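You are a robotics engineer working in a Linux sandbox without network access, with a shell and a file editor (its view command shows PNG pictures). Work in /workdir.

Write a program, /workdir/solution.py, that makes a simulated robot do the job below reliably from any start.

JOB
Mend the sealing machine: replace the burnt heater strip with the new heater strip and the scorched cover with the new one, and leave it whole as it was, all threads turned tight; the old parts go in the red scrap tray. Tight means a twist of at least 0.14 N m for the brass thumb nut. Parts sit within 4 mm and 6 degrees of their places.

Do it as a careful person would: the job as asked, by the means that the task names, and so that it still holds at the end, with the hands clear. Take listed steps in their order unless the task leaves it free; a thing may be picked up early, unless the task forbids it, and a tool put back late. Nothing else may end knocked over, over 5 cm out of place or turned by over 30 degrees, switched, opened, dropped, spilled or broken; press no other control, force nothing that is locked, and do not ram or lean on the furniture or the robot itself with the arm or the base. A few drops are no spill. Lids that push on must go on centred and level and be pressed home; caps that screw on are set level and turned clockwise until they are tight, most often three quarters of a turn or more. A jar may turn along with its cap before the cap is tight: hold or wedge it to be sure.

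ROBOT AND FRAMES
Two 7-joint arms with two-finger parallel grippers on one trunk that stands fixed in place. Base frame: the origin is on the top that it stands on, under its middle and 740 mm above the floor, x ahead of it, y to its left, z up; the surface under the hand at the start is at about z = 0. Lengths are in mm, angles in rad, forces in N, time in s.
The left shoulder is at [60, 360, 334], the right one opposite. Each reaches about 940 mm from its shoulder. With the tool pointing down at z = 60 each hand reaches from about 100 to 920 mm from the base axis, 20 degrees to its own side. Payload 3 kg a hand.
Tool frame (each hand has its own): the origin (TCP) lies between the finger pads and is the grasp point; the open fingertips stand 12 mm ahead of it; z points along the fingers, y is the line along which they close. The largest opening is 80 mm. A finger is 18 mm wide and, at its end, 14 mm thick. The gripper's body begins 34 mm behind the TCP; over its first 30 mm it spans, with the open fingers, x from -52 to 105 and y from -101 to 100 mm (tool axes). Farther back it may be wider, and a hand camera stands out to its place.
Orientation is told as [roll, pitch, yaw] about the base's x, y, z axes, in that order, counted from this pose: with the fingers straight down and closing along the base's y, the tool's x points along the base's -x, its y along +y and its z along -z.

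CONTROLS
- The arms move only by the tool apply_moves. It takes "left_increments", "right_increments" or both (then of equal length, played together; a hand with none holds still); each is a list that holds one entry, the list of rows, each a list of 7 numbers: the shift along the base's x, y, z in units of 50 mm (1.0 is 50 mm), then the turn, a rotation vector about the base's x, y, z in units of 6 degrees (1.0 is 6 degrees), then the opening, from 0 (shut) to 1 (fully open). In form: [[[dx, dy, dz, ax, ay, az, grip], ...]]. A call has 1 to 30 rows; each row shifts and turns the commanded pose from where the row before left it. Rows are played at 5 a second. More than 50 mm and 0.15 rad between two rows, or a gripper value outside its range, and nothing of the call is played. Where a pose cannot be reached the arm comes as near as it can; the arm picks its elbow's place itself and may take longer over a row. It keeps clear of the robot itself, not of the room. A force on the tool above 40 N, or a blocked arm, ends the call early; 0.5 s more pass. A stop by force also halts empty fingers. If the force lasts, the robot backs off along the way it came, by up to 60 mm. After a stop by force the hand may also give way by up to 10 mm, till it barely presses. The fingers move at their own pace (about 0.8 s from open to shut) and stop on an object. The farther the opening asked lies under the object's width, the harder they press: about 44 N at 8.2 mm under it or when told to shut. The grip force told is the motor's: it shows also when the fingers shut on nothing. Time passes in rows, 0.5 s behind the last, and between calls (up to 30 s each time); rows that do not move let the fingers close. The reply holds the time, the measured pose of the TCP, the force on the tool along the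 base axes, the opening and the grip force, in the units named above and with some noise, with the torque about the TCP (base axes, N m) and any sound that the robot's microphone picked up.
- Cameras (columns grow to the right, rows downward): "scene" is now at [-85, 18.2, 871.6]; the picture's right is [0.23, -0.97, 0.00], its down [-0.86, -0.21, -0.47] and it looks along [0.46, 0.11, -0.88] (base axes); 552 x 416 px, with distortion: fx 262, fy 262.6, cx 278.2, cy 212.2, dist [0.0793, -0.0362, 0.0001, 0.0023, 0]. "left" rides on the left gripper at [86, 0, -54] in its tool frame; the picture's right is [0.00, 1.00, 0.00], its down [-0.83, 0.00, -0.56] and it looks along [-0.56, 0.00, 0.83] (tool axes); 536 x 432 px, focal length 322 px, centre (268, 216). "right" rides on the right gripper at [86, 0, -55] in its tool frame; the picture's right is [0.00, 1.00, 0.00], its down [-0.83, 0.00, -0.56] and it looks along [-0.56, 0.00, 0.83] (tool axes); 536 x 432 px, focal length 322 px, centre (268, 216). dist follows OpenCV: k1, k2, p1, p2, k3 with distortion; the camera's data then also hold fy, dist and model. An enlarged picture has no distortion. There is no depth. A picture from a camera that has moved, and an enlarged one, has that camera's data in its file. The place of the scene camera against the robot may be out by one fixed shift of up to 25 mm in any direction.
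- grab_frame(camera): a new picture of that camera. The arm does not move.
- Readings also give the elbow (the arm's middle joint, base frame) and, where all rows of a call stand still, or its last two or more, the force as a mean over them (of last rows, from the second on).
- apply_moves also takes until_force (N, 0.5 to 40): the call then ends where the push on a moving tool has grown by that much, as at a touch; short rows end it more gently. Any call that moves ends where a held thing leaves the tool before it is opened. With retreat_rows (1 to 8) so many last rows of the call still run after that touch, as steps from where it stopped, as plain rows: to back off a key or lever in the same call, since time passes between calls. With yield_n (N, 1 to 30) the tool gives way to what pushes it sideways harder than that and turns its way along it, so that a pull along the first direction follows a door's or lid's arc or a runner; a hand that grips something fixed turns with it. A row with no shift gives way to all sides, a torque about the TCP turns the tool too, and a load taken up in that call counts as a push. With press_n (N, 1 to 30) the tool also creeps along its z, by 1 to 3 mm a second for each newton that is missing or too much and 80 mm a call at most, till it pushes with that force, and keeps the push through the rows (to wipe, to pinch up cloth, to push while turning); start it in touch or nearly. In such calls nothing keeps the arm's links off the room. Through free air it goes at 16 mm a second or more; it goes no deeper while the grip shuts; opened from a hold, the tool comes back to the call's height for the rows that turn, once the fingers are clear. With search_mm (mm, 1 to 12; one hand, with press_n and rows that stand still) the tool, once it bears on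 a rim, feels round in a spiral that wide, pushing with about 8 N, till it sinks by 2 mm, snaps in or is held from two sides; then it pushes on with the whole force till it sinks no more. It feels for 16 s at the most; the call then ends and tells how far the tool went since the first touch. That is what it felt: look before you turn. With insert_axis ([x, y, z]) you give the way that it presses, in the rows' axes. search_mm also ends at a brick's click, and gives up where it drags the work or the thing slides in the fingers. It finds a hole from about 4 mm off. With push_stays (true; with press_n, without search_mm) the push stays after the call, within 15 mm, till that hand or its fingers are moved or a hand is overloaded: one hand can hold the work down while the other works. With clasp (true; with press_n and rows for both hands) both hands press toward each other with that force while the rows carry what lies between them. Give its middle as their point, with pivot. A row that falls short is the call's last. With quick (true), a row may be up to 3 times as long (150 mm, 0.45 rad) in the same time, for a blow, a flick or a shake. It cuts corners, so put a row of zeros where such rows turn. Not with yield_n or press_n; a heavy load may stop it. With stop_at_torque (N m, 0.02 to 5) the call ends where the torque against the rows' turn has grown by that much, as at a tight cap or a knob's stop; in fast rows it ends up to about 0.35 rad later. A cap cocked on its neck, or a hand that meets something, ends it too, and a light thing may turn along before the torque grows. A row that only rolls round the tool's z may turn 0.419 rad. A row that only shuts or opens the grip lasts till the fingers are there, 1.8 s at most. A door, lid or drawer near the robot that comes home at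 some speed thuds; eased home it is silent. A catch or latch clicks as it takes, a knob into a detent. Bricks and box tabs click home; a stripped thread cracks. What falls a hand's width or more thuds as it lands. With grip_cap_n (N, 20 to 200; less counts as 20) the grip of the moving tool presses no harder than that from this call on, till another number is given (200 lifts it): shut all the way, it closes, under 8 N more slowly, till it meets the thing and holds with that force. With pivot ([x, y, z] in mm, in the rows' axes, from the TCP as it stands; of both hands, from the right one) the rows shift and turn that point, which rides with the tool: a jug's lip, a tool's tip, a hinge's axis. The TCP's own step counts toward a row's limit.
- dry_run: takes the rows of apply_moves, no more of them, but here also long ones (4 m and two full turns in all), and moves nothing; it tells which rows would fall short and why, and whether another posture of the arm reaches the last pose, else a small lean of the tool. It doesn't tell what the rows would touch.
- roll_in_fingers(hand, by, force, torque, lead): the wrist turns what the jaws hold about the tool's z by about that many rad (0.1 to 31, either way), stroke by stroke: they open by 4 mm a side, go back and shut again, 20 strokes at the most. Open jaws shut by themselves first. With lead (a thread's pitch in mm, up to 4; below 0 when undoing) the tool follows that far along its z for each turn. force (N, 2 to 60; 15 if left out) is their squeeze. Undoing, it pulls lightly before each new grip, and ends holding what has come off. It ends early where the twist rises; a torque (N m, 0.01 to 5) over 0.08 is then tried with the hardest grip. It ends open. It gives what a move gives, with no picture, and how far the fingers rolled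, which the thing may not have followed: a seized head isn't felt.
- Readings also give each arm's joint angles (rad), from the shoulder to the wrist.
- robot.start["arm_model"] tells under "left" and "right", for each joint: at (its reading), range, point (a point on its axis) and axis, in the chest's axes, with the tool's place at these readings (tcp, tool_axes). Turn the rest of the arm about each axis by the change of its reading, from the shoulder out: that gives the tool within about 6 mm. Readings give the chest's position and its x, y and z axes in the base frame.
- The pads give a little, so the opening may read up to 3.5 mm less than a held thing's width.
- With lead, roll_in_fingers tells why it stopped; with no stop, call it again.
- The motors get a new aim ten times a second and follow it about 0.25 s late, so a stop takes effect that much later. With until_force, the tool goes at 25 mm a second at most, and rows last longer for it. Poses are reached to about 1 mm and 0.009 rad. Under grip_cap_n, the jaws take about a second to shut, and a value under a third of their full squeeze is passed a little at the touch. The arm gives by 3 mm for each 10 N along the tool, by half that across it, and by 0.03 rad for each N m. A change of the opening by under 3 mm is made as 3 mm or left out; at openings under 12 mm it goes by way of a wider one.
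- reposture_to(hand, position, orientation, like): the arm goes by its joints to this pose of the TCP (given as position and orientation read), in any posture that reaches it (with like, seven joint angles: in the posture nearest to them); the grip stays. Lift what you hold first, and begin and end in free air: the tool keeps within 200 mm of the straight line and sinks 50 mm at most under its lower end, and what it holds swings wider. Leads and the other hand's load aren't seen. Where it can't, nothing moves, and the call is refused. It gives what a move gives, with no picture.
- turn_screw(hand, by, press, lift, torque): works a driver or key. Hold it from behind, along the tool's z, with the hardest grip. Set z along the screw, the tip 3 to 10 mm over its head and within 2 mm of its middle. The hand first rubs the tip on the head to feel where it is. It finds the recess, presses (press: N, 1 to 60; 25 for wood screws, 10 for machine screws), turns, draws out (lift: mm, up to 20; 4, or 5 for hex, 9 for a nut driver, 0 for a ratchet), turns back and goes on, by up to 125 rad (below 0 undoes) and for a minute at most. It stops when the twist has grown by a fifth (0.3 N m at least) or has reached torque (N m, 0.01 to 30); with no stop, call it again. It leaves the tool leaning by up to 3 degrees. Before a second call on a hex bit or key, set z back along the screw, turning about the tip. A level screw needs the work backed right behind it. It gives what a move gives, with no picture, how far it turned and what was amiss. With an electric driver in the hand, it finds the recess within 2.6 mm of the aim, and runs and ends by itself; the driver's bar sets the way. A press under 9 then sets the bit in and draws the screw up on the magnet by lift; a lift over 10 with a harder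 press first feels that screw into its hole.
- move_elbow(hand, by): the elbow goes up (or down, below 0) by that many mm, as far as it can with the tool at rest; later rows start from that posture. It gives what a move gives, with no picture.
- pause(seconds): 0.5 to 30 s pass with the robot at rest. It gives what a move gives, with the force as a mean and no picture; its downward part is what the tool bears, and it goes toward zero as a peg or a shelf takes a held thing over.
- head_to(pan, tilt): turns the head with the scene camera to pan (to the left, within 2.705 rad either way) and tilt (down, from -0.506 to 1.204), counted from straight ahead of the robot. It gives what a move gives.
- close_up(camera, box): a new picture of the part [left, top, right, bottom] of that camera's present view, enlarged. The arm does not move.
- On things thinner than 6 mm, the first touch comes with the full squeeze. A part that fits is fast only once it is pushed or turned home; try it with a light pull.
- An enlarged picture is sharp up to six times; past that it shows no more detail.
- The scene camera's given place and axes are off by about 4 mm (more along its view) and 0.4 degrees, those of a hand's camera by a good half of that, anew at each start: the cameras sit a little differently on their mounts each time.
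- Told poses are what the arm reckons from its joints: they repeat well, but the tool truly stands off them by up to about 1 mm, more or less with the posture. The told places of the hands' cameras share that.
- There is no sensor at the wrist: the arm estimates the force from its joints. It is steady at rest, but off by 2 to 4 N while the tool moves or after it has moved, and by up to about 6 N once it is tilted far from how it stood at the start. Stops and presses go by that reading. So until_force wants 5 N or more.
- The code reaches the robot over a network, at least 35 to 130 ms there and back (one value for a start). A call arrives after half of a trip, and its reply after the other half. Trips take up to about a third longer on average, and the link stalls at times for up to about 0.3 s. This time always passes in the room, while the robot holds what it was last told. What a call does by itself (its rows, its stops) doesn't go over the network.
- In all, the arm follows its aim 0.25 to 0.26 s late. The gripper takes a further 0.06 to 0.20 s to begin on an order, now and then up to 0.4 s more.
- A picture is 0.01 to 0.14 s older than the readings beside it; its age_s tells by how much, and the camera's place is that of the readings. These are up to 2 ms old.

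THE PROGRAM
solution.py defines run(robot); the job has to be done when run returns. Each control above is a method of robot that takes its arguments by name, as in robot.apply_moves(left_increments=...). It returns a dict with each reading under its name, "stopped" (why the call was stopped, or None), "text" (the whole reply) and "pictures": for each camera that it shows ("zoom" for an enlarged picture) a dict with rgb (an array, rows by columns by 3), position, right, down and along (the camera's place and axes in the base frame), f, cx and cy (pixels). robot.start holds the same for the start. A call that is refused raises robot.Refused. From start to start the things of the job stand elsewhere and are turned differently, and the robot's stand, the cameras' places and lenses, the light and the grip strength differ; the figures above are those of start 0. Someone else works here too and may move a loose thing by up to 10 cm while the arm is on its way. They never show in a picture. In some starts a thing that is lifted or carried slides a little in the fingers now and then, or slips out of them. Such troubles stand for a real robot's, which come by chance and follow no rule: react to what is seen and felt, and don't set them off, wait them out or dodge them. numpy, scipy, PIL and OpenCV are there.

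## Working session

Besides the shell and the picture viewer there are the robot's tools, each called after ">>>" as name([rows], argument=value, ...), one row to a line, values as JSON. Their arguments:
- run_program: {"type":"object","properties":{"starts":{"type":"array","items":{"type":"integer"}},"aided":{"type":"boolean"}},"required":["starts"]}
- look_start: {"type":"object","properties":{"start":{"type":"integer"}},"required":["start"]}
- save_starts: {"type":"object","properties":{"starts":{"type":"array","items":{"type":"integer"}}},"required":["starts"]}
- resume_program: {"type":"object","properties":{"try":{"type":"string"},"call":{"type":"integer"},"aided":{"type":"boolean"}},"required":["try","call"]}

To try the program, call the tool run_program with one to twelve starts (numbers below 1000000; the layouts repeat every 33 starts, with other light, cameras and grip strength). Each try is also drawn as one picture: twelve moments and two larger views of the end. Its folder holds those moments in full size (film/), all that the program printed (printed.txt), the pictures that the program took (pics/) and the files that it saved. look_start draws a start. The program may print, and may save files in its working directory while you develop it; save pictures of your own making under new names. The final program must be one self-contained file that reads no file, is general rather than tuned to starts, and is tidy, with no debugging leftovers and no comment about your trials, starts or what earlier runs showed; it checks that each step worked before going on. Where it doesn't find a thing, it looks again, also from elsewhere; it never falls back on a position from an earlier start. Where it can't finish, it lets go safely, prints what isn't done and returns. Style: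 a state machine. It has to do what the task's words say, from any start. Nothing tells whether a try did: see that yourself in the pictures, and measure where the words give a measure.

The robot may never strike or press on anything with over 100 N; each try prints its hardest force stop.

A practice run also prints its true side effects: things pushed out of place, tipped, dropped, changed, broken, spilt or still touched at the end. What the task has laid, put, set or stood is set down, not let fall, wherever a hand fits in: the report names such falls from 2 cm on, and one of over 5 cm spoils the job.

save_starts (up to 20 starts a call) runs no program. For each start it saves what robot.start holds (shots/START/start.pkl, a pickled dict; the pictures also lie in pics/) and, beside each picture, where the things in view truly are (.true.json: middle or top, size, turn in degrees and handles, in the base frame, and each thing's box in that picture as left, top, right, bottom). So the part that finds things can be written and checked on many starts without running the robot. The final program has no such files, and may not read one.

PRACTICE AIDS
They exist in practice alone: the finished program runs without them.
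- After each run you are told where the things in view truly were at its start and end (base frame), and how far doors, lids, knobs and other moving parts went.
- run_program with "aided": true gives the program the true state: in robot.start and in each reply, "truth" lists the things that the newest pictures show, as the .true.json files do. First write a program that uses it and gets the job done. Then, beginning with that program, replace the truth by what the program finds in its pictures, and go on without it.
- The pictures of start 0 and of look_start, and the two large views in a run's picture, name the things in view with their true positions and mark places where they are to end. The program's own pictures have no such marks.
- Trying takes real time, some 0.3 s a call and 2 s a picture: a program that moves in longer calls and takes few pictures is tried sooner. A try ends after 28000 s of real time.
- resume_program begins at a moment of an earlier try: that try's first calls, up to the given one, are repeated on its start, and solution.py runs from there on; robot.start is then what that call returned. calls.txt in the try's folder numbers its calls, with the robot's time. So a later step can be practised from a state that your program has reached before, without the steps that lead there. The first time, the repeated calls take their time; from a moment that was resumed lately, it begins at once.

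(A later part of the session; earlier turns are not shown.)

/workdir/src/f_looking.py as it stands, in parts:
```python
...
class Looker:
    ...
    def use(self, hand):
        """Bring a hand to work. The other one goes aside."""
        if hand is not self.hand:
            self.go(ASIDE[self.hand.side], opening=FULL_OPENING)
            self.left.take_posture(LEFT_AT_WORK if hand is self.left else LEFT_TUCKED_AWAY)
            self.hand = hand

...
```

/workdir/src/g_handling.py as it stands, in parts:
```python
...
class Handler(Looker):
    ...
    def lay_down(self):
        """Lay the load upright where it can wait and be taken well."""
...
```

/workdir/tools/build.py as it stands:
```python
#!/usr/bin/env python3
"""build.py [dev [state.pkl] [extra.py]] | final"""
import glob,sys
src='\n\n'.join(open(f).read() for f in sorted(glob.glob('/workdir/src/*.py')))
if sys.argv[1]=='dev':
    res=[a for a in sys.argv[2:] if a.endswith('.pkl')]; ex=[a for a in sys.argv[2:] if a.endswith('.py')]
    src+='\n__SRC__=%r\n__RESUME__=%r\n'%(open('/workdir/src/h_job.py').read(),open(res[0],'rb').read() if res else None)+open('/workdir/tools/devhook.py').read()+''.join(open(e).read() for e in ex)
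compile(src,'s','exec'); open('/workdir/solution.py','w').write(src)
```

>>> run_program(starts=[0,3], aided=true)

```text
start 0: the program ran to its end; ended at 218 s after 124 calls; force stops 1, the hardest at 40 N; side effects: none; picture: runs/032_start0/film.png
truly, at the start (base frame, mm): bar sealer middle [286.0, 144.0, 44.0], turned -87.0 degrees; new heater strip middle [255.0, 448.0, 21.0], turned -3.0 degrees; new cover middle [258.0, 510.0, 15.0], turned -3.0 degrees; clip frame middle [261.0, 142.0, 66.0], turned -87.0 degrees; brass thumb nut middle [253.0, 270.0, 74.0], turned -87.0 degrees; brass thumb nut middle [268.0, 14.0, 74.0], turned -87.0 degrees; burnt heater strip middle [261.0, 142.0, 65.0], turned -87.0 degrees; scorched cover middle [261.0, 142.0, 61.0], turned -87.0 degrees; red scrap tray top [281.0, -158.0, 6.0], turned -92.0 degrees; sealer leaflet middle [543.0, 155.0, 133.0], turned -87.0 degrees; bar sealer arm middle [382.0, 149.0, 122.0], turned to 135.0 degrees (shut 0.0, open 135.0); spares tray middle [256.0, 484.0, 9.0], turned -93.0 degrees
truly, at the end (base frame, mm): bar sealer middle [286.0, 144.0, 44.0], turned -87.0 degrees; new heater strip middle [255.0, 449.0, 21.0], turned -3.0 degrees; new cover middle [258.0, 510.0, 15.0], turned -3.0 degrees; clip frame middle [460.0, -337.0, 12.0], turned -177.0 degrees; brass thumb nut middle [253.0, 270.0, 74.0], turned -87.0 degrees; brass thumb nut middle [268.0, 14.0, 74.0], turned -87.0 degrees; burnt heater strip middle [261.0, 142.0, 65.0], turned -87.0 degrees; scorched cover middle [521.0, -194.0, 9.0], turned -77.0 degrees; red scrap tray top [281.0, -158.0, 6.0], turned -92.0 degrees; spares tray middle [256.0, 484.0, 9.0], turned -93.0 degrees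; bar sealer arm middle [382.0, 149.0, 122.0], turned to 135.0 degrees (shut 0.0, open 135.0); red scrap tray middle [281.0, -158.0, 12.0], turned -92.0 degrees; sealer leaflet middle [543.0, 155.0, 133.0], turned -87.0 degrees
truly, parts that move: bar sealer arm turns from 0 (shut) to 135 (open) degrees: 135 at the start, 135 to 135 on the way, 135 at the end
DRAG scorched cover 7 30 0 False (1.9 28.6 0.0 | 0.0 0.0 0.07)
DRAG scorched cover 12 -30 15 False (0.4 -29.5 0.0 | 0.0 0.0 13.19)
DRAG clip frame 7 -30 10 True (-0.6 -6.6 0.0 | 0.0 0.0 2.69)
old_cover_out: there is no room for the new strip.
old_cover_out: the left hand finds no way.
old_cover_out: the left hand finds no way.
old_cover_out: the left hand finds no way.
old_cover_out: the left hand finds no way.
old_cover_out: the left hand finds no way.
old_cover_out: the left hand finds no way.
old_cover_out: the left hand finds no way.
old_cover_out: the left hand finds no way.
old_cover_out: the left hand finds no way.
Not done: old cover out, right nut off, left nut off, old strip out, find spares, new strip on, left nut on, left nut tight, right nut on, right nut tight, new cover on, frame on, frame home, inspect, hands clear
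t 217.5

start 3: the program ran to its end; ended at 100 s after 59 calls; force stops 0; side effects: none; picture: runs/032_start3/film.png
truly, at the start (base frame, mm): bar sealer middle [236.0, 151.0, 44.0], turned -87.0 degrees; new heater strip middle [295.0, 435.0, 21.0], turned -6.0 degrees; new cover middle [302.0, 496.0, 15.0], turned -6.0 degrees; clip frame middle [212.0, 149.0, 66.0], turned -87.0 degrees; brass thumb nut middle [204.0, 277.0, 74.0], turned -87.0 degrees; brass thumb nut middle [219.0, 21.0, 74.0], turned -87.0 degrees; burnt heater strip middle [212.0, 149.0, 65.0], turned -87.0 degrees; scorched cover middle [212.0, 149.0, 61.0], turned -87.0 degrees; red scrap tray top [372.0, -163.0, 6.0], turned -95.0 degrees; sealer leaflet middle [519.0, 156.0, 133.0], turned -90.0 degrees; spares tray middle [299.0, 471.0, 9.0], turned -96.0 degrees; bar sealer arm middle [333.0, 156.0, 122.0], turned to 135.0 degrees (shut 0.0, open 135.0)
truly, at the end (base frame, mm): bar sealer middle [236.0, 151.0, 44.0], turned -87.0 degrees; new heater strip middle [295.0, 435.0, 21.0], turned -6.0 degrees; new cover middle [302.0, 496.0, 15.0], turned -6.0 degrees; clip frame middle [460.0, -345.0, 12.0], turned -180.0 degrees; brass thumb nut middle [204.0, 277.0, 74.0], turned -87.0 degrees; brass thumb nut middle [219.0, 21.0, 74.0], turned -87.0 degrees; burnt heater strip middle [212.0, 149.0, 65.0], turned -87.0 degrees; scorched cover middle [211.0, 149.0, 61.0], turned -87.0 degrees; red scrap tray top [372.0, -163.0, 6.0], turned -95.0 degrees; bar sealer arm middle [333.0, 156.0, 122.0], turned to 135.0 degrees (shut 0.0, open 135.0); sealer leaflet middle [519.0, 156.0, 133.0], turned -90.0 degrees; spares tray middle [299.0, 471.0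, 9.0], turned -96.0 degrees; red scrap tray middle [372.0, -163.0, 12.0], turned -95.0 degrees
truly, parts that move: bar sealer arm turns from 0 (shut) to 135 (open) degrees: 135 at the start, 135 to 135 on the way, 135 at the end
old_cover_out: there is no room for the scorched cover.
old_cover_out: there is no room for the scorched cover.
old_cover_out: there is no room for the scorched cover.
old_cover_out: there is no room for the scorched cover.
old_cover_out: there is no room for the scorched cover.
old_cover_out: there is no room for the scorched cover.
old_cover_out: there is no room for the scorched cover.
old_cover_out: there is no room for the scorched cover.
old_cover_out: there is no room for the scorched cover.
old_cover_out: there is no room for the scorched cover.
Not done: old cover out, right nut off, left nut off, old strip out, find spares, new strip on, left nut on, left nut tight, right nut on, right nut tight, new cover on, frame on, frame home, inspect, hands clear
t 100.3
```

```bash
cd /workdir && grep -n "DRAG" runs/032_start0/log.txt | cut -c1-80; awk '/DRAG scorched cover 12/{f=1} f{print} /DRAG clip/{exit}' runs/032_start0/log.txt | grep -v "fit " | cut -c1-260; awk '/DRAG clip/{f=1} f{print} /no room/{exit}' runs/032_start0/log.txt | cut -c1-200 | tail -32
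```

```text
143:PRINT DRAG scorched cover 7 30 0 False (1.9 28.6 0.0 | 0.0 0.0 0.07)
166:PRINT DRAG scorched cover 12 -30 15 False (0.4 -29.5 0.0 | 0.0 0.0 13.19)
194:PRINT DRAG clip frame 7 -30 10 True (-0.6 -6.6 0.0 | 0.0 0.0 2.69)
PRINT DRAG scorched cover 12 -30 15 False (0.4 -29.5 0.0 | 0.0 0.0 13.19)
  < route right   -> z227 (459.6 -329.7 60.0 | 180.0 0.0 -89.86) [0.1s]
  #89 156.5 R apply n19 [458.4, -330.9, 60.6] [90.3  0.2  0. ] F [-1.9, 1.6, -1.3] Tz 0.22 w 45.0 q [-0.1  0.1 -1.4]   
  < spot clip frame -> 0.78 [0.3s]
  #91 163.4 R apply n30 [458.2, -330.8, 13.9] [90.2  0.2  0. ] F [-0.6, 1.5, -0.3] Tz 0.23 w 45.0 q [-0.   0.1 -1.3] {'until_force': 6}  
  #92 164.8 R apply n4 [458.6, -331.0, 12.1] [90.3  0.1  0. ] F [-2.0, 1.4, 1.7] Tz 0.23 w 45.0 q [-0.   0.  -1.3] {'until_force': 6}  
  #93 166.6 R apply n11 [458.3, -339.5, 12.3] [93.6  0.   0.1] F [-0.2, 1.7, 0.5] Tz 0.11 w 45.0 q [-0.1  0.1 -1.4] {'press_n': 7} stopped in row 7 (right hand): the force on the tool passed its limit at 40 N (the reading 
  #94 167.9 R apply n4 [459.4, -339.3, 12.2] [93.6  0.   0. ] F [-0.7, 1.8, 2.4] Tz 0.15 w 45.0 q [-0.1  0.1 -1.4] {'press_n': 2}  
  #95 169.5 R apply n5 [458.7, -339.2, 51.2] [93.6  0.   0.1] F [-0.5, 0.4, -2.0] Tz -0.04 w 45.0 q [-0.1  0.2 -1.4]   
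  < route right   -> None [0.0s]
  < route right   -> None [0.0s]
  < route right   -> z227 (401.4 -360.2 227.9 | 180.0 -10.0 180.00) [0.1s]
  #97 174.4 R apply n19 [401.2, -360.2, 227.8] [ 0.3 10.   0.1] F [0.5, 0.9, -0.7] Tz 0.19 w 79.9 q [-0.1  0.1 -0.1]   
  < spot clip frame -> 36.39 [0.3s]
PRINT DRAG clip frame 7 -30 10 True (-0.6 -6.6 0.0 | 0.0 0.0 2.69)
    fit new cover pic [24] d (-2.5 -0.0 0.0 | -0.0 -0.0 -0.93) s0.68 n62 sp [1.33 0.16 0.68] truth err [  3.5 -74.9   0. ] 0.23 tilt 0
    fit new cover pic [24] d (-1.9 -0.6 0.0 | -0.0 -0.0 -0.93) s0.64 n59 sp [1.17 0.17 0.68] truth err [-21.1 -73.7   0. ] 0.23 tilt 0
    fit new cover pic [24] d (0.5 -0.9 0.0 | -0.0 -0.0 -0.93) s0.74 n62 sp [0.92 0.17 0.68] truth err [-13.3 -74.1   0. ] 0.23 tilt 0
  < route left   -> None [0.0s]
  < route left   -> z320 (226.1 450.8 110.5 | 180.0 -30.0 177.26) [0.1s]
  #108 189.6 L apply n15 [226.5, 451.5, 110.7] [-2.7 30.   0. ] F [-1.5, -1.5, 1.7] Tz 0.17 w 25.9 q [ 0.3 -0.7  0. ]   
  #109 190.4 L move_ n0 [226.5, 451.5, 110.8] [-2.7 30.   0. ] F [-1.5, -1.4, 1.7] Tz 0.18 w 25.9 q [ 0.3 -0.7  0. ] {'by': 120}  {'left hand out of reach, a': 'row 1'}
  < hover new strip  -> (-27.0 0.0 7.5 | 180.0 -30.0 180.00) [0.2s]
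    fit new strip pic [25] d (1.3 -0.6 0.4 | 0.0 0.0 -0.01) s0.98 n86 sp [0.28 0.05 0.64] truth err [-0.7  0.9  0.4] 0.25 tilt 0
  < spot new strip -> 1.45 [0.1s]
  #111 191.7 L apply n3 [243.2, 449.6, 53.1] [-2.7 30.1 -0.1] F [-0.7, -0.8, 1.9] Tz 0.03 w 25.9 q [ 0.4 -0.7 -0.1]   
    fit new strip pic [26] d (0.0 -0.6 0.5 | 0.0 0.0 0.02) s0.86 n72 sp [12.    0.04  0.49] truth err [-0.7  0.3  0.5] 0.27 tilt 0
    fit new strip pic [26] d (-0.0 0.1 0.5 | 0.0 0.0 0.02) s0.86 n71 sp [12.    0.03  0.49] truth err [-44.1   2.4   0.5] 0.27 tilt 0
    fit new strip pic [26] d (-0.0 0.1 0.5 | 0.0 0.0 0.02) s0.86 n72 sp [12.    0.03  0.49] truth err [-14.7   1.    0.5] 0.27 tilt 0
    fit new strip pic [26] d (-0.0 0.1 0.5 | 0.0 0.0 0.02) s0.86 n72 sp [12.    0.03  0.49] truth err [-73.5   3.8   0.5] 0.27 tilt 0
    fit new strip pic [26] d (-0.0 0.1 0.1 | -0.0 0.0 0.00) s0.81 n61 sp [12.    0.04  0.56] truth err [-35.7   6.6   0.1] 0.25 tilt 0
    fit new strip pic [26] d (-0.0 0.1 0.1 | -0.0 0.0 0.01) s0.82 n62 sp [12.    0.05  0.56] truth err [-6.3  5.2  0.1] 0.26 tilt 0
    fit new strip pic [26] d (-0.0 0.1 0.0 | -0.0 0.0 0.01) s0.81 n61 sp [12.    0.05  0.56] truth err [-65.1   8.    0. ] 0.26 tilt 0
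  < spot new strip -> 0.64 [0.5s]
  #113 193.6 L apply n4 [243.2, 448.7, 53.3] [-2.7 30.  -0.1] F [-0.9, -0.7, 2.2] Tz -0.01 w 25.9 q [ 0.4 -0.7 -0.1]   
  #114 198.0 L apply n19 [227.1, 449.7, 26.3] [-2.7 30.  -0.1] F [0.0, -0.1, 2.8] Tz 0.05 w 25.9 q [ 0.4 -0.7 -0.2] {'until_force': 8.0}  
    fit new strip pic [27] d (0.2 -0.3 0.2 | -0.0 0.0 -0.00) s0.93 n74 sp [0.29 0.05 0.4 ] truth err [-0.5 -0.1  0.2] 0.27 tilt 0
  < spot new strip -> 0.41 [0.1s]
  < close_in new strip  -> True [0.7s]
  #116 199.3 L apply n2 [227.2, 449.8, 25.2] [-2.7 30.  -0.1] F [-0.5, -0.2, 2.8] Tz 0.06 w 13.0 q [ 0.4 -0.6 -0.2]   
  < close_on new strip -> True [0.0s]
  #117 203.7 L apply n19 [226.7, 450.3, 48.9] [-2.7 30.   0. ] F [-0.5, -0.9, 0.6] Tz -0.19 w 13.0 q [ 0.4 -0.8 -0.1] {'until_force': 12.0}  
  #118 204.6 L apply n2 [226.8, 450.2, 58.9] [-2.7 30.   0. ] F [-0.6, -2.1, -0.9] Tz -0.27 w 13.0 q [ 0.4 -0.8 -0.1]   
    fit new strip pic [28] d (0.6 -0.1 -0.3 | -0.0 0.8 -0.08) s0.93 n69 sp [0.46 0.06 0.95] truth err [-0.3 -0.2 -0.6] 0.23 tilt 0
  < route left   -> None [0.0s]
  < route left   -> None [0.0s]
PRINT old_cover_out: there is no room for the new strip.
```

```bash
cd /workdir
tools/build.py dev tools/x_drop.py; cat tools/an.py
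```

```text
#!/usr/bin/env python3
"""an.py 'NNN*' : what was unusual in the logs"""
import glob,re,sys
for d in sorted(glob.glob('/workdir/runs/'+sys.argv[1]),key=lambda s:int(s.split('start')[1])):
    out=[];state='';fits=[];shown=None;low=[]
    def say(s):
        global shown
        out.append((state+': ' if shown!=state else '')+s); shown=state
    for l in open(d+'/log.txt'):
        l=l.strip()
        if l.startswith('== STATE'): state=l.split()[2]+'@'+l.split()[4]; fits=[]
        elif l.startswith('fit '):
            m=re.match(r'fit (.*) pic (\[.*?\]) d \((.*?)\) s([\d.]+) n(\d+)',l); te=re.search(r'truth err \[(.*?)\] (\S+)',l)
            fits.append((m[1],m[2],m[3],float(m[4]),[float(x) for x in te[1].split()] if te else None))
        elif l.startswith(('SOUGHT','DROP')): say(l)
        elif l.startswith('< spot'):
            r=l.split('->')[1].split()[0]; name=' '.join(l.split('->')[0].split()[3:]); F=[f for f in fits if f[0]==name]; fits=[]
            best=max(F,key=lambda f:f[3]) if F else None
            if r=='None' or (float(r)>4 and not state.startswith(('find_'))): say('spot %s %s pic%s s%.2f TE%s'%(name,r,best and best[1],best[3] if best else 0,best and best[4]))
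            elif best and (best[3]<0.7 or (best[4] and max(map(abs,best[4][:2]))>2.2)): say('weak %s pic%s s%.2f TE%s'%(name,best[1],best[3],best[4]))
        elif l.startswith('HOLD'): say(l)
        elif l.startswith('< lower_onto'):
            if abs(float(l.split('->')[1].split()[0]))>1.6: say('lower '+l.split('->')[1].split()[0])
        elif re.match(r'< (close_in|close_on|bears_twist).*-> False',l): say(l.split('->')[0][2:].strip()+' NO')
        elif l.startswith('< over_stud'):
            a,b=map(float,re.search(r'\[(.*?)\]',l)[1].split())
            if b-a<150: say('sweep %d'%(b-a))
        elif l.startswith('PRINT') or l.startswith('REFUSED'): say('!! '+l[6:120])
        elif l.startswith('#'):
            if 'stopped in' in l and 'as much as was asked' not in l or ('reach' in l and 'move_' not in l): say(l.split()[0]+' '+re.sub(r'.*q \[.*?\]','',l).strip()[:90])
            h=re.search(r"'heard': '(.*?)'",l)
            if h and h[1] not in('snap','pop'): say(l.split()[0]+' heard '+h[1])
        elif l.startswith('END'): out.append(l[:24])
    r=[];[r.append(o) for o in out if not r or r[-1]!=o]
    print(d.split('/')[-1],' | '.join(r)[:int(sys.argv[2]) if len(sys.argv)>2 else 1500])
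```

>>> run_program(starts=[0,2,4,7,10,12,15,17,21,25,28,31], aided=true)

```text
start 0: the program ran to its end; ended at 4218 s after 2683 calls; force stops 0; side effects: none; picture: runs/033_start0/film.png
truly, at the start (base frame, mm): bar sealer middle [286.0, 144.0, 44.0], turned -87.0 degrees; new heater strip middle [255.0, 448.0, 21.0], turned -3.0 degrees; new cover middle [258.0, 510.0, 15.0], turned -3.0 degrees; clip frame middle [261.0, 142.0, 66.0], turned -87.0 degrees; brass thumb nut middle [253.0, 270.0, 74.0], turned -87.0 degrees; brass thumb nut middle [268.0, 14.0, 74.0], turned -87.0 degrees; burnt heater strip middle [261.0, 142.0, 65.0], turned -87.0 degrees; scorched cover middle [261.0, 142.0, 61.0], turned -87.0 degrees; red scrap tray top [281.0, -158.0, 6.0], turned -92.0 degrees; sealer leaflet middle [543.0, 155.0, 133.0], turned -87.0 degrees; bar sealer arm middle [382.0, 149.0, 122.0], turned to 135.0 degrees (shut 0.0, open 135.0); spares tray middle [256.0, 484.0, 9.0], turned -93.0 degrees
truly, at the end (base frame, mm): bar sealer middle [274.0, 144.0, 44.0], turned -83.0 degrees; new heater strip middle [248.0, 140.0, 65.0], turned -83.0 degrees; new cover middle [258.0, 510.0, 15.0], turned -3.0 degrees; clip frame middle [460.0, -330.0, 12.0], turned 180.0 degrees; brass thumb nut middle [233.0, 268.0, 74.0], turned 83.0 degrees; brass thumb nut middle [320.0, 20.0, 59.0], turned -151.0 degrees; burnt heater strip middle [281.0, -189.0, 9.0], turned 178.0 degrees; scorched cover middle [283.0, -131.0, 15.0], turned 178.0 degrees; red scrap tray top [281.0, -158.0, 6.0], turned -92.0 degrees; bar sealer arm middle [370.0, 155.0, 122.0], turned to 135.0 degrees (shut 0.0, open 135.0); spares tray middle [256.0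, 484.0, 9.0], turned -93.0 degrees; sealer leaflet middle [543.0, 155.0, 133.0], turned -87.0 degrees
truly, parts that move: bar sealer arm turns from 0 (shut) to 135 (open) degrees: 135 at the start, 135 to 135 on the way, 135 at the end
left_nut_on: the left nut has left the fingers.
left_nut_on: the left nut is not seen where it was left.
retrieve: the left nut is nowhere to be seen.
left_nut_tight: the fingers do not get round the left nut.
left_nut_tight: the hand was stopped while turning the left nut.
left_nut_tight: the sealer is not seen where it was left.
left_nut_on: the hand was stopped while turning the left nut.
Not done: left nut on, left nut tight, right nut on, right nut tight, new cover on, frame on, frame home, inspect, hands clear
t 4217.8

start 2: the program ran to its end; ended at 992 s after 501 calls; force stops 0; side effects: none; picture: runs/033_start2/film.png
truly, at the start (base frame, mm): bar sealer middle [289.0, 152.0, 44.0], turned -85.0 degrees; new heater strip middle [307.0, 454.0, 21.0], turned -6.0 degrees; new cover middle [314.0, 516.0, 15.0], turned -6.0 degrees; clip frame middle [264.0, 150.0, 66.0], turned -85.0 degrees; brass thumb nut middle [253.0, 278.0, 74.0], turned -85.0 degrees; brass thumb nut middle [276.0, 23.0, 74.0], turned -85.0 degrees; burnt heater strip middle [264.0, 150.0, 65.0], turned -85.0 degrees; scorched cover middle [264.0, 150.0, 61.0], turned -85.0 degrees; red scrap tray top [255.0, -157.0, 6.0], turned -100.0 degrees; bar sealer arm middle [386.0, 161.0, 122.0], turned to 135.0 degrees (shut 0.0, open 135.0); sealer leaflet middle [560.0, 158.0, 133.0], turned -90.0 degrees; spares tray middle [311.0, 490.0, 9.0], turned -96.0 degrees; red scrap tray middle [255.0, -157.0, 12.0], turned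 -100.0 degrees
truly, at the end (base frame, mm): bar sealer middle [288.0, 151.0, 44.0], turned -84.0 degrees; new heater strip middle [263.0, 149.0, 65.0], turned -84.0 degrees; new cover middle [314.0, 516.0, 15.0], turned -6.0 degrees; clip frame middle [460.0, -345.0, 12.0], turned -180.0 degrees; brass thumb nut middle [216.0, 142.0, 7.0], turned -170.0 degrees; brass thumb nut middle [331.0, 24.0, 59.0], turned 27.0 degrees; burnt heater strip middle [248.0, -188.0, 9.0], turned 170.0 degrees; scorched cover middle [258.0, -132.0, 15.0], turned 171.0 degrees; red scrap tray top [255.0, -157.0, 6.0], turned -100.0 degrees; bar sealer arm middle [384.0, 160.0, 122.0], turned to 135.0 degrees (shut 0.0, open 135.0); sealer leaflet middle [560.0, 158.0, 133.0], turned -90.0 degrees; red scrap tray middle [255.0, -157.0, 12.0], turned -100.0 degrees; spares tray middle [311.0, 490.0, 9.0], turned -96.0 degrees
truly, parts that move: bar sealer arm turns from 0 (shut) to 135 (open) degrees: 135 at the start, 135 to 135 on the way, 135 at the end
new_strip_on: the new strip has left the fingers.
left_nut_on: the left nut has left the fingers.
left_nut_on: the left nut is not seen where it was left.
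left_nut_on: the left nut is not seen where it was left.
left_nut_on: the left nut is not seen where it was left.
left_nut_on: the left nut is not seen where it was left.
left_nut_on: the left nut is not seen where it was left.
left_nut_on: the left nut is not seen where it was left.
left_nut_on: the left nut is not seen where it was left.
left_nut_on: the left nut is not seen where it was left.
left_nut_on: the left nut is not seen where it was left.
Not done: left nut on, left nut tight, right nut on, right nut tight, new cover on, frame on, frame home, inspect, hands clear
t 992.1

start 4: the program ran to its end; ended at 1774 s after 874 calls; force stops 0; side effects: none; picture: runs/033_start4/film.png
truly, at the start (base frame, mm): bar sealer middle [274.0, 157.0, 44.0], turned -90.0 degrees; new heater strip middle [331.0, 432.0, 21.0], turned 3.0 degrees; new cover middle [328.0, 494.0, 15.0], turned 3.0 degrees; clip frame middle [249.0, 157.0, 66.0], turned -90.0 degrees; brass thumb nut middle [249.0, 285.0, 74.0], turned -90.0 degrees; brass thumb nut middle [248.0, 29.0, 74.0], turned -90.0 degrees; burnt heater strip middle [249.0, 157.0, 65.0], turned -90.0 degrees; scorched cover middle [249.0, 157.0, 61.0], turned -90.0 degrees; red scrap tray top [264.0, -164.0, 6.0], turned -85.0 degrees; sealer leaflet middle [544.0, 161.0, 133.0], turned -90.0 degrees; bar sealer arm middle [371.0, 156.0, 122.0], turned to 135.0 degrees (shut 0.0, open 135.0); spares tray middle [329.0, 468.0, 9.0], turned -87.0 degrees
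truly, at the end (base frame, mm): bar sealer middle [273.0, 157.0, 44.0], turned -91.0 degrees; new heater strip middle [248.0, 157.0, 64.0], turned -91.0 degrees; new cover middle [327.0, 489.0, 15.0], turned 3.0 degrees; clip frame middle [461.0, -315.0, 12.0], turned 180.0 degrees; brass thumb nut middle [249.0, 285.0, 74.0], turned 71.0 degrees; brass thumb nut middle [247.0, 29.0, 74.0], turned 178.0 degrees; burnt heater strip middle [265.0, -194.0, 9.0], turned -175.0 degrees; scorched cover middle [261.0, -139.0, 15.0], turned -175.0 degrees; red scrap tray top [264.0, -164.0, 6.0], turned -85.0 degrees; spares tray middle [330.0, 496.0, 9.0], turned -88.0 degrees; red scrap tray middle [264.0, -164.0, 12.0], turned -85.0 degrees
truly, parts that move: bar sealer arm turns from 0 (shut) to 135 (open) degrees: 135 at the start, 135 to 135 on the way, 135 at the end
left_nut_off: the left nut has left the fingers.
old_strip_out: the burnt strip has left the fingers.
new_strip_on: the new strip has left the fingers.
left_nut_on: the left nut has left the fingers.
right_nut_on: the right nut has left the fingers.
new_cover_on: the new cover has left the fingers.
new_cover_on: the new cover does not lie on its seat.
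new_cover_on: the new cover does not lie on its seat.
new_cover_on: the left hand was stopped on its way.
new_cover_on: the new cover does not lie on its seat.
new_cover_on: the left hand was stopped on its way.
new_cover_on: the new cover does not lie on its seat.
new_cover_on: the left hand was stopped on its way.
new_cover_on: the new cover does not lie on its seat.
new_cover_on: the new cover does not lie on its seat.
Not done: new cover on, frame on, frame home, inspect, hands clear
t 1774.3

start 7: the program ran to its end; ended at 389 s after 282 calls; force stops 0; side effects: none; picture: runs/033_start7/film.png
truly, at the start (base frame, mm): bar sealer middle [272.0, 152.0, 44.0], turned -91.0 degrees; new heater strip middle [361.0, 442.0, 21.0], turned -6.0 degrees; new cover middle [367.0, 504.0, 15.0], turned -6.0 degrees; clip frame middle [247.0, 152.0, 66.0], turned -91.0 degrees; brass thumb nut middle [248.0, 280.0, 74.0], turned -91.0 degrees; brass thumb nut middle [246.0, 24.0, 74.0], turned -91.0 degrees; burnt heater strip middle [247.0, 152.0, 65.0], turned -91.0 degrees; scorched cover middle [247.0, 152.0, 61.0], turned -91.0 degrees; red scrap tray top [246.0, -129.0, 6.0], turned -82.0 degrees; sealer leaflet middle [552.0, 154.0, 133.0], turned -89.0 degrees; bar sealer arm middle [369.0, 151.0, 122.0], turned to 135.0 degrees (shut 0.0, open 135.0); spares tray middle [364.0, 478.0, 9.0], turned -96.0 degrees
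truly, at the end (base frame, mm): bar sealer middle [272.0, 152.0, 44.0], turned -91.0 degrees; new heater strip middle [361.0, 442.0, 21.0], turned -6.0 degrees; new cover middle [367.0, 504.0, 15.0], turned -6.0 degrees; brass thumb nut middle [248.0, 280.0, 74.0], turned -91.0 degrees; brass thumb nut middle [255.0, -11.0, 7.0], turned 67.0 degrees; burnt heater strip middle [247.0, 152.0, 65.0], turned -91.0 degrees; scorched cover middle [244.0, -104.0, 15.0], turned -172.0 degrees; red scrap tray top [246.0, -129.0, 6.0], turned -82.0 degrees; red scrap tray middle [246.0, -129.0, 12.0], turned -82.0 degrees; bar sealer arm middle [369.0, 151.0, 122.0], turned to 135.0 degrees (shut 0.0, open 135.0); sealer leaflet middle [552.0, 154.0, 133.0], turned -89.0 degrees; spares tray middle [364.0, 478.0, 9.0], turned -96.0 degrees
truly, parts that move: bar sealer arm turns from 0 (shut) to 135 (open) degrees: 135 at the start, 135 to 135 on the way, 135 at the end
right_nut_off: the right nut has left the fingers.
right_nut_off: the right nut is not seen where it was left.
left_nut_off: the right hand finds no way.
left_nut_off: the right hand finds no way.
left_nut_off: the right hand finds no way.
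left_nut_off: the right hand finds no way.
left_nut_off: the right hand finds no way.
left_nut_off: the right hand finds no way.
left_nut_off: the right hand finds no way.
left_nut_off: the right hand finds no way.
left_nut_off: the right hand finds no way.
left_nut_off: the right hand finds no way.
Not done: left nut off, old strip out, find spares, new strip on, left nut on, left nut tight, right nut on, right nut tight, new cover on, frame on, frame home, inspect, hands clear
t 388.6

start 10: the program ran to its end; ended at 2404 s after 1363 calls; force stops 0; side effects: none; picture: runs/033_start10/film.png
truly, at the start (base frame, mm): bar sealer middle [270.0, 158.0, 44.0], turned -90.0 degrees; new heater strip middle [322.0, 457.0, 21.0], turned 3.0 degrees; new cover middle [319.0, 519.0, 15.0], turned 3.0 degrees; clip frame middle [245.0, 158.0, 66.0], turned -90.0 degrees; brass thumb nut middle [245.0, 286.0, 74.0], turned -90.0 degrees; brass thumb nut middle [245.0, 30.0, 74.0], turned -90.0 degrees; burnt heater strip middle [245.0, 158.0, 65.0], turned -90.0 degrees; scorched cover middle [245.0, 158.0, 61.0], turned -90.0 degrees; red scrap tray top [266.0, -155.0, 6.0], turned -90.0 degrees; sealer leaflet middle [520.0, 155.0, 133.0], turned -93.0 degrees; bar sealer arm middle [367.0, 158.0, 122.0], turned to 135.0 degrees (shut 0.0, open 135.0); spares tray middle [320.0, 493.0, 9.0], turned -87.0 degrees
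truly, at the end (base frame, mm): bar sealer middle [270.0, 157.0, 44.0], turned -90.0 degrees; new heater strip middle [246.0, 157.0, 65.0], turned -90.0 degrees; new cover middle [245.0, 157.0, 61.0], turned -90.0 degrees; clip frame middle [245.0, 157.0, 66.0], turned -90.0 degrees; brass thumb nut middle [246.0, 285.0, 74.0], turned 91.0 degrees; brass thumb nut middle [244.0, 29.0, 74.0], turned -137.0 degrees; burnt heater strip middle [264.0, -186.0, 9.0], turned 180.0 degrees; scorched cover middle [265.0, -129.0, 15.0], turned 179.0 degrees; red scrap tray top [266.0, -155.0, 6.0], turned -90.0 degrees; red scrap tray middle [266.0, -155.0, 12.0], turned -90.0 degrees; bar sealer arm middle [367.0, 157.0, 122.0], turned to 135.0 degrees (shut 0.0, open 135.0); sealer leaflet middle [521.0, 155.0, 133.0], turned -93.0 degrees
truly, parts that move: bar sealer arm turns from 0 (shut) to 135 (open) degrees: 135 at the start, 135 to 135 on the way, 135 at the end
old_strip_out: the burnt strip has left the fingers.
new_strip_on: the new strip has left the fingers.
new_strip_on: the new strip does not lie on its seat.
left_nut_on: the left nut has left the fingers.
right_nut_on: the right nut has left the fingers.
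new_cover_on: the new cover has left the fingers.
new_cover_on: the new cover does not lie on its seat.
frame_on: the clip frame has left the fingers.
The sealer is mended.
t 2404.0

start 12: the program ran to its end; ended at 869 s after 788 calls; force stops 0; side effects: none; picture: runs/033_start12/film.png
truly, at the start (base frame, mm): bar sealer middle [270.0, 158.0, 44.0], turned -90.0 degrees; new heater strip middle [307.0, 433.0, 21.0], turned 5.0 degrees; new cover middle [301.0, 495.0, 15.0], turned 5.0 degrees; clip frame middle [245.0, 158.0, 66.0], turned -90.0 degrees; brass thumb nut middle [245.0, 286.0, 74.0], turned -90.0 degrees; brass thumb nut middle [245.0, 30.0, 74.0], turned -90.0 degrees; burnt heater strip middle [245.0, 158.0, 65.0], turned -90.0 degrees; scorched cover middle [245.0, 158.0, 61.0], turned -90.0 degrees; red scrap tray top [273.0, -139.0, 6.0], turned -77.0 degrees; sealer leaflet middle [558.0, 150.0, 133.0], turned -89.0 degrees; bar sealer arm middle [367.0, 158.0, 122.0], turned to 135.0 degrees (shut 0.0, open 135.0); spares tray middle [303.0, 469.0, 9.0], turned -85.0 degrees
truly, at the end (base frame, mm): bar sealer middle [270.0, 158.0, 44.0], turned -90.0 degrees; new heater strip middle [351.0, 75.0, 48.0], turned -15.0 degrees; new cover middle [304.0, 499.0, 15.0], turned 5.0 degrees; clip frame middle [459.0, -286.0, 12.0], turned 180.0 degrees; brass thumb nut middle [285.0, 74.0, 59.0], turned 10.0 degrees; brass thumb nut middle [299.0, 29.0, 59.0], turned -158.0 degrees; burnt heater strip middle [281.0, -170.0, 9.0], turned 13.0 degrees; scorched cover middle [267.0, -114.0, 15.0], turned -167.0 degrees; red scrap tray top [273.0, -139.0, 6.0], turned -77.0 degrees; bar sealer arm middle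 [367.0, 158.0, 122.0], turned to 135.0 degrees (shut 0.0, open 135.0); sealer leaflet middle [580.0, 148.0, 133.0], turned -95.0 degrees; red scrap tray middle [273.0, -139.0, 12.0], turned -77.0 degrees; spares tray middle [306.0, 473.0, 9.0], turned -85.0 degrees
truly, parts that move: bar sealer arm turns from 0 (shut) to 135 (open) degrees: 135 at the start, 135 to 135 on the way, 135 at the end
old_strip_out: the burnt strip has left the fingers.
new_strip_on: the new strip has left the fingers.
new_strip_on: the left hand was stopped on its way.
new_strip_on: there is no room for the new strip.
new_strip_on: there is no room for the new strip.
new_strip_on: there is no room for the new strip.
new_strip_on: there is no room for the new strip.
new_strip_on: there is no room for the new strip.
new_strip_on: there is no room for the new strip.
new_strip_on: there is no room for the new strip.
new_strip_on: there is no room for the new strip.
Not done: new strip on, left nut on, left nut tight, right nut on, right nut tight, new cover on, frame on, frame home, inspect, hands clear
t 869.0

start 15: the program ran to its end; ended at 5385 s after 3105 calls; force stops 1, the hardest at 40 N; side effects: none; picture: runs/033_start15/film.png
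truly, at the start (base frame, mm): bar sealer middle [280.0, 153.0, 44.0], turned -92.0 degrees; new heater strip middle [314.0, 451.0, 21.0], turned -4.0 degrees; new cover middle [319.0, 513.0, 15.0], turned -4.0 degrees; clip frame middle [255.0, 154.0, 66.0], turned -92.0 degrees; brass thumb nut middle [258.0, 282.0, 74.0], turned -92.0 degrees; brass thumb nut middle [251.0, 26.0, 74.0], turned -92.0 degrees; burnt heater strip middle [255.0, 154.0, 65.0], turned -92.0 degrees; scorched cover middle [255.0, 154.0, 61.0], turned -92.0 degrees; red scrap tray top [254.0, -141.0, 6.0], turned -94.0 degrees; sealer leaflet middle [543.0, 157.0, 133.0], turned -87.0 degrees; bar sealer arm middle [377.0, 150.0, 122.0], turned to 135.0 degrees (shut 0.0, open 135.0); spares tray middle [317.0, 487.0, 9.0], turned -94.0 degrees
truly, at the end (base frame, mm): bar sealer middle [282.0, 151.0, 44.0], turned -93.0 degrees; new heater strip middle [257.0, 151.0, 65.0], turned -93.0 degrees; new cover middle [319.0, 513.0, 15.0], turned -4.0 degrees; clip frame middle [461.0, -315.0, 12.0], turned -180.0 degrees; brass thumb nut middle [263.0, 280.0, 74.0], turned 89.0 degrees; brass thumb nut middle [307.0, 21.0, 59.0], turned -161.0 degrees; burnt heater strip middle [266.0, -174.0, 9.0], turned -4.0 degrees; scorched cover middle [257.0, -120.0, 15.0], turned 177.0 degrees; red scrap tray top [254.0, -141.0, 6.0], turned -94.0 degrees; bar sealer arm middle [379.0, 146.0, 122.0], turned to 135.0 degrees (shut 0.0, open 135.0); spares tray middle [317.0, 487.0, 9.0], turned -94.0 degrees; sealer leaflet middle [543.0, 157.0, 133.0], turned -87.0 degrees
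truly, parts that move: bar sealer arm turns from 0 (shut) to 135 (open) degrees: 135 at the start, 135 to 135 on the way, 135 at the end
frame_off: the clip frame has left the fingers.
old_cover_out: the scorched cover has left the fingers.
right_nut_off: the right nut has left the fingers.
right_nut_off: the right nut has left the fingers.
left_nut_off: the left nut has left the fingers.
old_strip_out: the burnt strip has left the fingers.
new_strip_on: the new strip has left the fingers.
left_nut_on: the left nut has left the fingers.
left_nut_tight: the fingers do not get round the left nut.
Not done: left nut on, left nut tight, right nut on, right nut tight, new cover on, frame on, frame home, inspect, hands clear
t 5385.4

start 17: the program ran to its end; ended at 4490 s after 2673 calls; force stops 0; side effects: none; picture: runs/033_start17/film.png
truly, at the start (base frame, mm): bar sealer middle [283.0, 143.0, 44.0], turned -91.0 degrees; new heater strip middle [356.0, 440.0, 21.0], turned -8.0 degrees; new cover middle [365.0, 501.0, 15.0], turned -8.0 degrees; clip frame middle [258.0, 143.0, 66.0], turned -91.0 degrees; brass thumb nut middle [260.0, 271.0, 74.0], turned -91.0 degrees; brass thumb nut middle [255.0, 15.0, 74.0], turned -91.0 degrees; burnt heater strip middle [258.0, 143.0, 65.0], turned -91.0 degrees; scorched cover middle [258.0, 143.0, 61.0], turned -91.0 degrees; red scrap tray top [216.0, -147.0, 6.0], turned -76.0 degrees; sealer leaflet middle [576.0, 157.0, 133.0], turned -89.0 degrees; bar sealer arm middle [380.0, 140.0, 122.0], turned to 135.0 degrees (shut 0.0, open 135.0); spares tray middle [361.0, 476.0, 9.0], turned -98.0 degrees
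truly, at the end (base frame, mm): bar sealer middle [283.0, 143.0, 44.0], turned -92.0 degrees; new heater strip middle [258.0, 145.0, 65.0], turned -91.0 degrees; new cover middle [365.0, 501.0, 15.0], turned -8.0 degrees; clip frame middle [460.0, -285.0, 12.0], turned -179.0 degrees; brass thumb nut middle [261.0, 272.0, 74.0], turned 43.0 degrees; brass thumb nut middle [309.0, 14.0, 59.0], turned -143.0 degrees; burnt heater strip middle [224.0, -178.0, 9.0], turned -166.0 degrees; scorched cover middle [211.0, -123.0, 15.0], turned -166.0 degrees; red scrap tray top [216.0, -147.0, 6.0], turned -76.0 degrees; bar sealer arm middle [380.0, 140.0, 122.0], turned to 135.0 degrees (shut 0.0, open 135.0); spares tray middle [361.0, 476.0, 9.0], turned -98.0 degrees; sealer leaflet middle [576.0, 157.0, 133.0], turned -89.0 degrees
truly, parts that move: bar sealer arm turns from 0 (shut) to 135 (open) degrees: 135 at the start, 135 to 135 on the way, 135 at the end
new_strip_on: the new strip has left the fingers.
left_nut_on: the left nut has left the fingers.
left_nut_on: the left nut does not go onto its stud.
left_nut_tight: the fingers do not get round the left nut.
Not done: left nut on, left nut tight, right nut on, right nut tight, new cover on, frame on, frame home, inspect, hands clear
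t 4489.9

start 21: the program ran to its end; ended at 828 s after 382 calls; force stops 0; side effects: none; picture: runs/033_start21/film.png
truly, at the start (base frame, mm): bar sealer middle [279.0, 145.0, 44.0], turned -91.0 degrees; new heater strip middle [353.0, 468.0, 21.0], turned 13.0 degrees; new cover middle [303.0, 516.0, 15.0], turned -169.0 degrees; clip frame middle [254.0, 146.0, 66.0], turned -91.0 degrees; brass thumb nut middle [258.0, 274.0, 74.0], turned -91.0 degrees; brass thumb nut middle [251.0, 18.0, 74.0], turned -91.0 degrees; burnt heater strip middle [254.0, 146.0, 65.0], turned -91.0 degrees; scorched cover middle [254.0, 146.0, 61.0], turned -91.0 degrees; red scrap tray top [240.0, -163.0, 6.0], turned -74.0 degrees; bar sealer arm middle [376.0, 143.0, 122.0], turned to 135.0 degrees (shut 0.0, open 135.0); sealer leaflet middle [539.0, 160.0, 133.0], turned -88.0 degrees; spares tray middle [345.0, 504.0, 9.0], turned -77.0 degrees
truly, at the end (base frame, mm): bar sealer middle [279.0, 145.0, 44.0], turned -91.0 degrees; new heater strip middle [353.0, 468.0, 21.0], turned 13.0 degrees; new cover middle [303.0, 516.0, 15.0], turned -169.0 degrees; clip frame middle [462.0, -299.0, 12.0], turned 180.0 degrees; brass thumb nut middle [293.0, 61.0, 59.0], turned 13.0 degrees; brass thumb nut middle [305.0, 15.0, 59.0], turned -114.0 degrees; burnt heater strip middle [255.0, -167.0, 26.0], turned -180.0 degrees; scorched cover middle [242.0, -165.0, 15.0], turned -151.0 degrees; red scrap tray top [240.0, -163.0, 6.0], turned -74.0 degrees; red scrap tray middle [240.0, -163.0, 12.0], turned -74.0 degrees; bar sealer arm middle [376.0, 142.0, 122.0], turned to 135.0 degrees (shut 0.0, open 135.0); sealer leaflet middle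 [539.0, 160.0, 133.0], turned -88.0 degrees
truly, parts that move: bar sealer arm turns from 0 (shut) to 135 (open) degrees: 135 at the start, 135 to 135 on the way, 135 at the end
old_cover_out: the scorched cover has left the fingers.
right_nut_off: the right nut has left the fingers.
left_nut_off: the left nut has left the fingers.
old_strip_out: there is no room for the burnt strip.
old_strip_out: the burnt strip has left the fingers.
old_strip_out: there is no room for the burnt strip.
old_strip_out: there is no room for the burnt strip.
old_strip_out: there is no room for the burnt strip.
old_strip_out: there is no room for the burnt strip.
old_strip_out: there is no room for the burnt strip.
old_strip_out: there is no room for the burnt strip.
old_strip_out: there is no room for the burnt strip.
old_strip_out: there is no room for the burnt strip.
Not done: old strip out, find spares, new strip on, left nut on, left nut tight, right nut on, right nut tight, new cover on, frame on, frame home, inspect, hands clear
t 827.8

start 25: the program ran to its end; ended at 1686 s after 841 calls; force stops 0; side effects: none; picture: runs/033_start25/film.png
truly, at the start (base frame, mm): bar sealer middle [289.0, 113.0, 44.0], turned -93.0 degrees; new heater strip middle [293.0, 455.0, 21.0], turned -13.0 degrees; new cover middle [307.0, 515.0, 15.0], turned -13.0 degrees; clip frame middle [264.0, 114.0, 66.0], turned -93.0 degrees; brass thumb nut middle [270.0, 242.0, 74.0], turned -93.0 degrees; brass thumb nut middle [258.0, -14.0, 74.0], turned -93.0 degrees; burnt heater strip middle [264.0, 114.0, 65.0], turned -93.0 degrees; scorched cover middle [264.0, 114.0, 61.0], turned -93.0 degrees; red scrap tray top [255.0, -164.0, 6.0], turned -94.0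 degrees; bar sealer arm middle [386.0, 108.0, 122.0], turned to 135.0 degrees (shut 0.0, open 135.0); sealer leaflet middle [526.0, 156.0, 133.0], turned -94.0 degrees; spares tray middle [301.0, 490.0, 9.0], turned -103.0 degrees; red scrap tray middle [255.0, -164.0, 12.0], turned -94.0 degrees
truly, at the end (base frame, mm): bar sealer middle [288.0, 112.0, 44.0], turned -93.0 degrees; new heater strip middle [263.0, 113.0, 64.0], turned -92.0 degrees; new cover middle [307.0, 509.0, 15.0], turned -13.0 degrees; clip frame middle [461.0, -345.0, 12.0], turned -180.0 degrees; brass thumb nut middle [269.0, 241.0, 74.0], turned -52.0 degrees; brass thumb nut middle [257.0, -15.0, 74.0], turned 71.0 degrees; burnt heater strip middle [255.0, -193.0, 9.0], turned 176.0 degrees; scorched cover middle [314.0, -141.0, 15.0], turned 176.0 degrees; red scrap tray top [255.0, -164.0, 6.0], turned -94.0 degrees; spares tray middle [309.0, 516.0, 9.0], turned -104.0 degrees; red scrap tray middle [255.0, -164.0, 12.0], turned -94.0 degrees; bar sealer arm middle [385.0, 108.0, 122.0], turned to 135.0 degrees (shut 0.0, open 135.0)
truly, parts that move: bar sealer arm turns from 0 (shut) to 135 (open) degrees: 135 at the start, 135 to 135 on the way, 135 at the end
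old_strip_out: the burnt strip has left the fingers.
new_strip_on: the new strip has left the fingers.
left_nut_on: the left nut has left the fingers.
right_nut_on: the right nut has left the fingers.
new_cover_on: the new cover has left the fingers.
new_cover_on: the new cover is not seen where it was left.
new_cover_on: the new cover does not lie on its seat.
new_cover_on: the new cover does not lie on its seat.
new_cover_on: the left hand was stopped on its way.
new_cover_on: the new cover does not lie on its seat.
new_cover_on: the left hand was stopped on its way.
new_cover_on: the new cover does not lie on its seat.
new_cover_on: the left hand was stopped on its way.
new_cover_on: the new cover does not lie on its seat.
Not done: new cover on, frame on, frame home, inspect, hands clear
t 1686.0

start 28: the program ran to its end; ended at 767 s after 528 calls; force stops 0; side effects: scrap tray was pushed out of place; picture: runs/033_start28/film.png
truly, at the start (base frame, mm): bar sealer middle [284.0, 156.0, 44.0], turned -92.0 degrees; new heater strip middle [322.0, 450.0, 21.0], turned -5.0 degrees; new cover middle [328.0, 512.0, 15.0], turned -5.0 degrees; clip frame middle [259.0, 157.0, 66.0], turned -92.0 degrees; brass thumb nut middle [263.0, 285.0, 74.0], turned -92.0 degrees; brass thumb nut middle [256.0, 29.0, 74.0], turned -92.0 degrees; burnt heater strip middle [259.0, 157.0, 65.0], turned -92.0 degrees; scorched cover middle [259.0, 157.0, 61.0], turned -92.0 degrees; red scrap tray top [373.0, -160.0, 6.0], turned -93.0 degrees; bar sealer arm middle [381.0, 153.0, 122.0], turned to 135.0 degrees (shut 0.0, open 135.0); sealer leaflet middle [535.0, 157.0, 133.0], turned -86.0 degrees; spares tray middle [325.0, 486.0, 9.0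], turned -95.0 degrees
truly, at the end (base frame, mm): bar sealer middle [284.0, 156.0, 44.0], turned -92.0 degrees; new heater strip middle [322.0, 450.0, 21.0], turned -5.0 degrees; new cover middle [328.0, 512.0, 15.0], turned -5.0 degrees; clip frame middle [461.0, -329.0, 12.0], turned -180.0 degrees; brass thumb nut middle [263.0, 285.0, 74.0], turned -92.0 degrees; brass thumb nut middle [256.0, 29.0, 74.0], turned -92.0 degrees; burnt heater strip middle [259.0, 157.0, 65.0], turned -92.0 degrees; scorched cover middle [199.0, -37.0, 9.0], turned -174.0 degrees; red scrap tray top [303.0, -147.0, 6.0], turned -91.0 degrees; red scrap tray middle [303.0, -147.0, 12.0], turned -91.0 degrees; bar sealer arm middle [381.0, 153.0, 122.0], turned to 135.0 degrees (shut 0.0, open 135.0); sealer leaflet middle [535.0, 157.0, 133.0], turned -86.0 degrees
truly, parts that move: bar sealer arm turns from 0 (shut) to 135 (open) degrees: 135 at the start, 135 to 135 on the way, 135 at the end
old_cover_out: the scorched cover has left the fingers.
old_cover_out: the scorched cover is not seen where it was left.
old_cover_out: the fingers do not get hold of the scorched cover.
old_cover_out: the fingers do not get hold of the scorched cover.
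old_cover_out: the fingers do not get hold of the scorched cover.
old_cover_out: the fingers do not get hold of the scorched cover.
old_cover_out: the fingers do not get hold of the scorched cover.
old_cover_out: the fingers do not get hold of the scorched cover.
old_cover_out: the fingers do not get hold of the scorched cover.
old_cover_out: the fingers do not get hold of the scorched cover.
Not done: old cover out, right nut off, left nut off, old strip out, find spares, new strip on, left nut on, left nut tight, right nut on, right nut tight, new cover on, frame on, frame home, inspect, hands clear
t 766.5

start 31: the program ran to its end; ended at 1103 s after 376 calls; force stops 3, the hardest at 47 N; side effects: none; picture: runs/033_start31/film.png
truly, at the start (base frame, mm): bar sealer middle [289.0, 54.0, 44.0], turned -87.0 degrees; new heater strip middle [345.0, 359.0, 21.0], turned -3.0 degrees; new cover middle [348.0, 421.0, 15.0], turned -3.0 degrees; clip frame middle [264.0, 53.0, 66.0], turned -87.0 degrees; brass thumb nut middle [257.0, 180.0, 74.0], turned -87.0 degrees; brass thumb nut middle [271.0, -75.0, 74.0], turned -87.0 degrees; burnt heater strip middle [264.0, 53.0, 65.0], turned -87.0 degrees; scorched cover middle [264.0, 53.0, 61.0], turned -87.0 degrees; red scrap tray top [320.0, -263.0, 6.0], turned -84.0 degrees; sealer leaflet middle [560.0, 58.0, 133.0], turned -90.0 degrees; bar sealer arm middle [386.0, 59.0, 122.0], turned to 135.0 degrees (shut 0.0, open 135.0); spares tray middle [347.0, 395.0, 9.0], turned -93.0 degrees
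truly, at the end (base frame, mm): bar sealer middle [289.0, 54.0, 44.0], turned -87.0 degrees; new heater strip middle [341.0, 355.0, 21.0], turned -3.0 degrees; new cover middle [348.0, 421.0, 15.0], turned -3.0 degrees; clip frame middle [460.0, -420.0, 12.0], turned -180.0 degrees; brass thumb nut middle [308.0, -30.0, 59.0], turned 162.0 degrees; brass thumb nut middle [327.0, -74.0, 59.0], turned -154.0 degrees; burnt heater strip middle [320.0, -295.0, 9.0], turned -174.0 degrees; scorched cover middle [319.0, -237.0, 15.0], turned -174.0 degrees; red scrap tray top [320.0, -263.0, 6.0], turned -84.0 degrees; red scrap tray middle [320.0, -263.0, 12.0], turned -84.0 degrees; spares tray middle [347.0, 395.0, 9.0], turned -93.0 degrees; bar sealer arm middle [386.0, 59.0, 122.0], turned to 135.0 degrees (shut 0.0, open 135.0); sealer leaflet middle [560.0, 58.0, 133.0], turned -90.0 degrees
truly, parts that move: bar sealer arm turns from 0 (shut) to 135 (open) degrees: 135 at the start, 135 to 135 on the way, 135 at the end
new_strip_on: the new strip has left the fingers.
new_strip_on: the new strip does not lie on its seat.
new_strip_on: the new strip has left the fingers.
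new_strip_on: the left hand was stopped on its way.
new_strip_on: the new strip is not seen where it was left.
retrieve: the left hand was stopped on its way.
^^^^^^^^^^^^^^^^^^^^^^^^^^^^
  File "solution.py", line 915, in travel
    raise Setback(f"the {hand.side} hand was stopped on its way")
<run_path>.Setback: the left hand was stopped on its way

During handling of the above exception, another exception occurred:

Traceback (most recent call last):
  File "solution.py", line 1819, in run
    try: job.work()
         ~~~~~~~~^^
  File "solution.py", line 1713, in work
    self.state = getattr(self, self.state)()
                 ~~~~~~~~~~~~~~~~~~~~~~~~~^^
  File "solution.py", line 1845, in _r
    if _G['fails'] > 1: raise SystemError('gave up seeking')
                        ^^^^^^^^^^^^^^^^^^^^^^^^^^^^^^^^^^^^
SystemError: gave up seeking

t 1102.5
```

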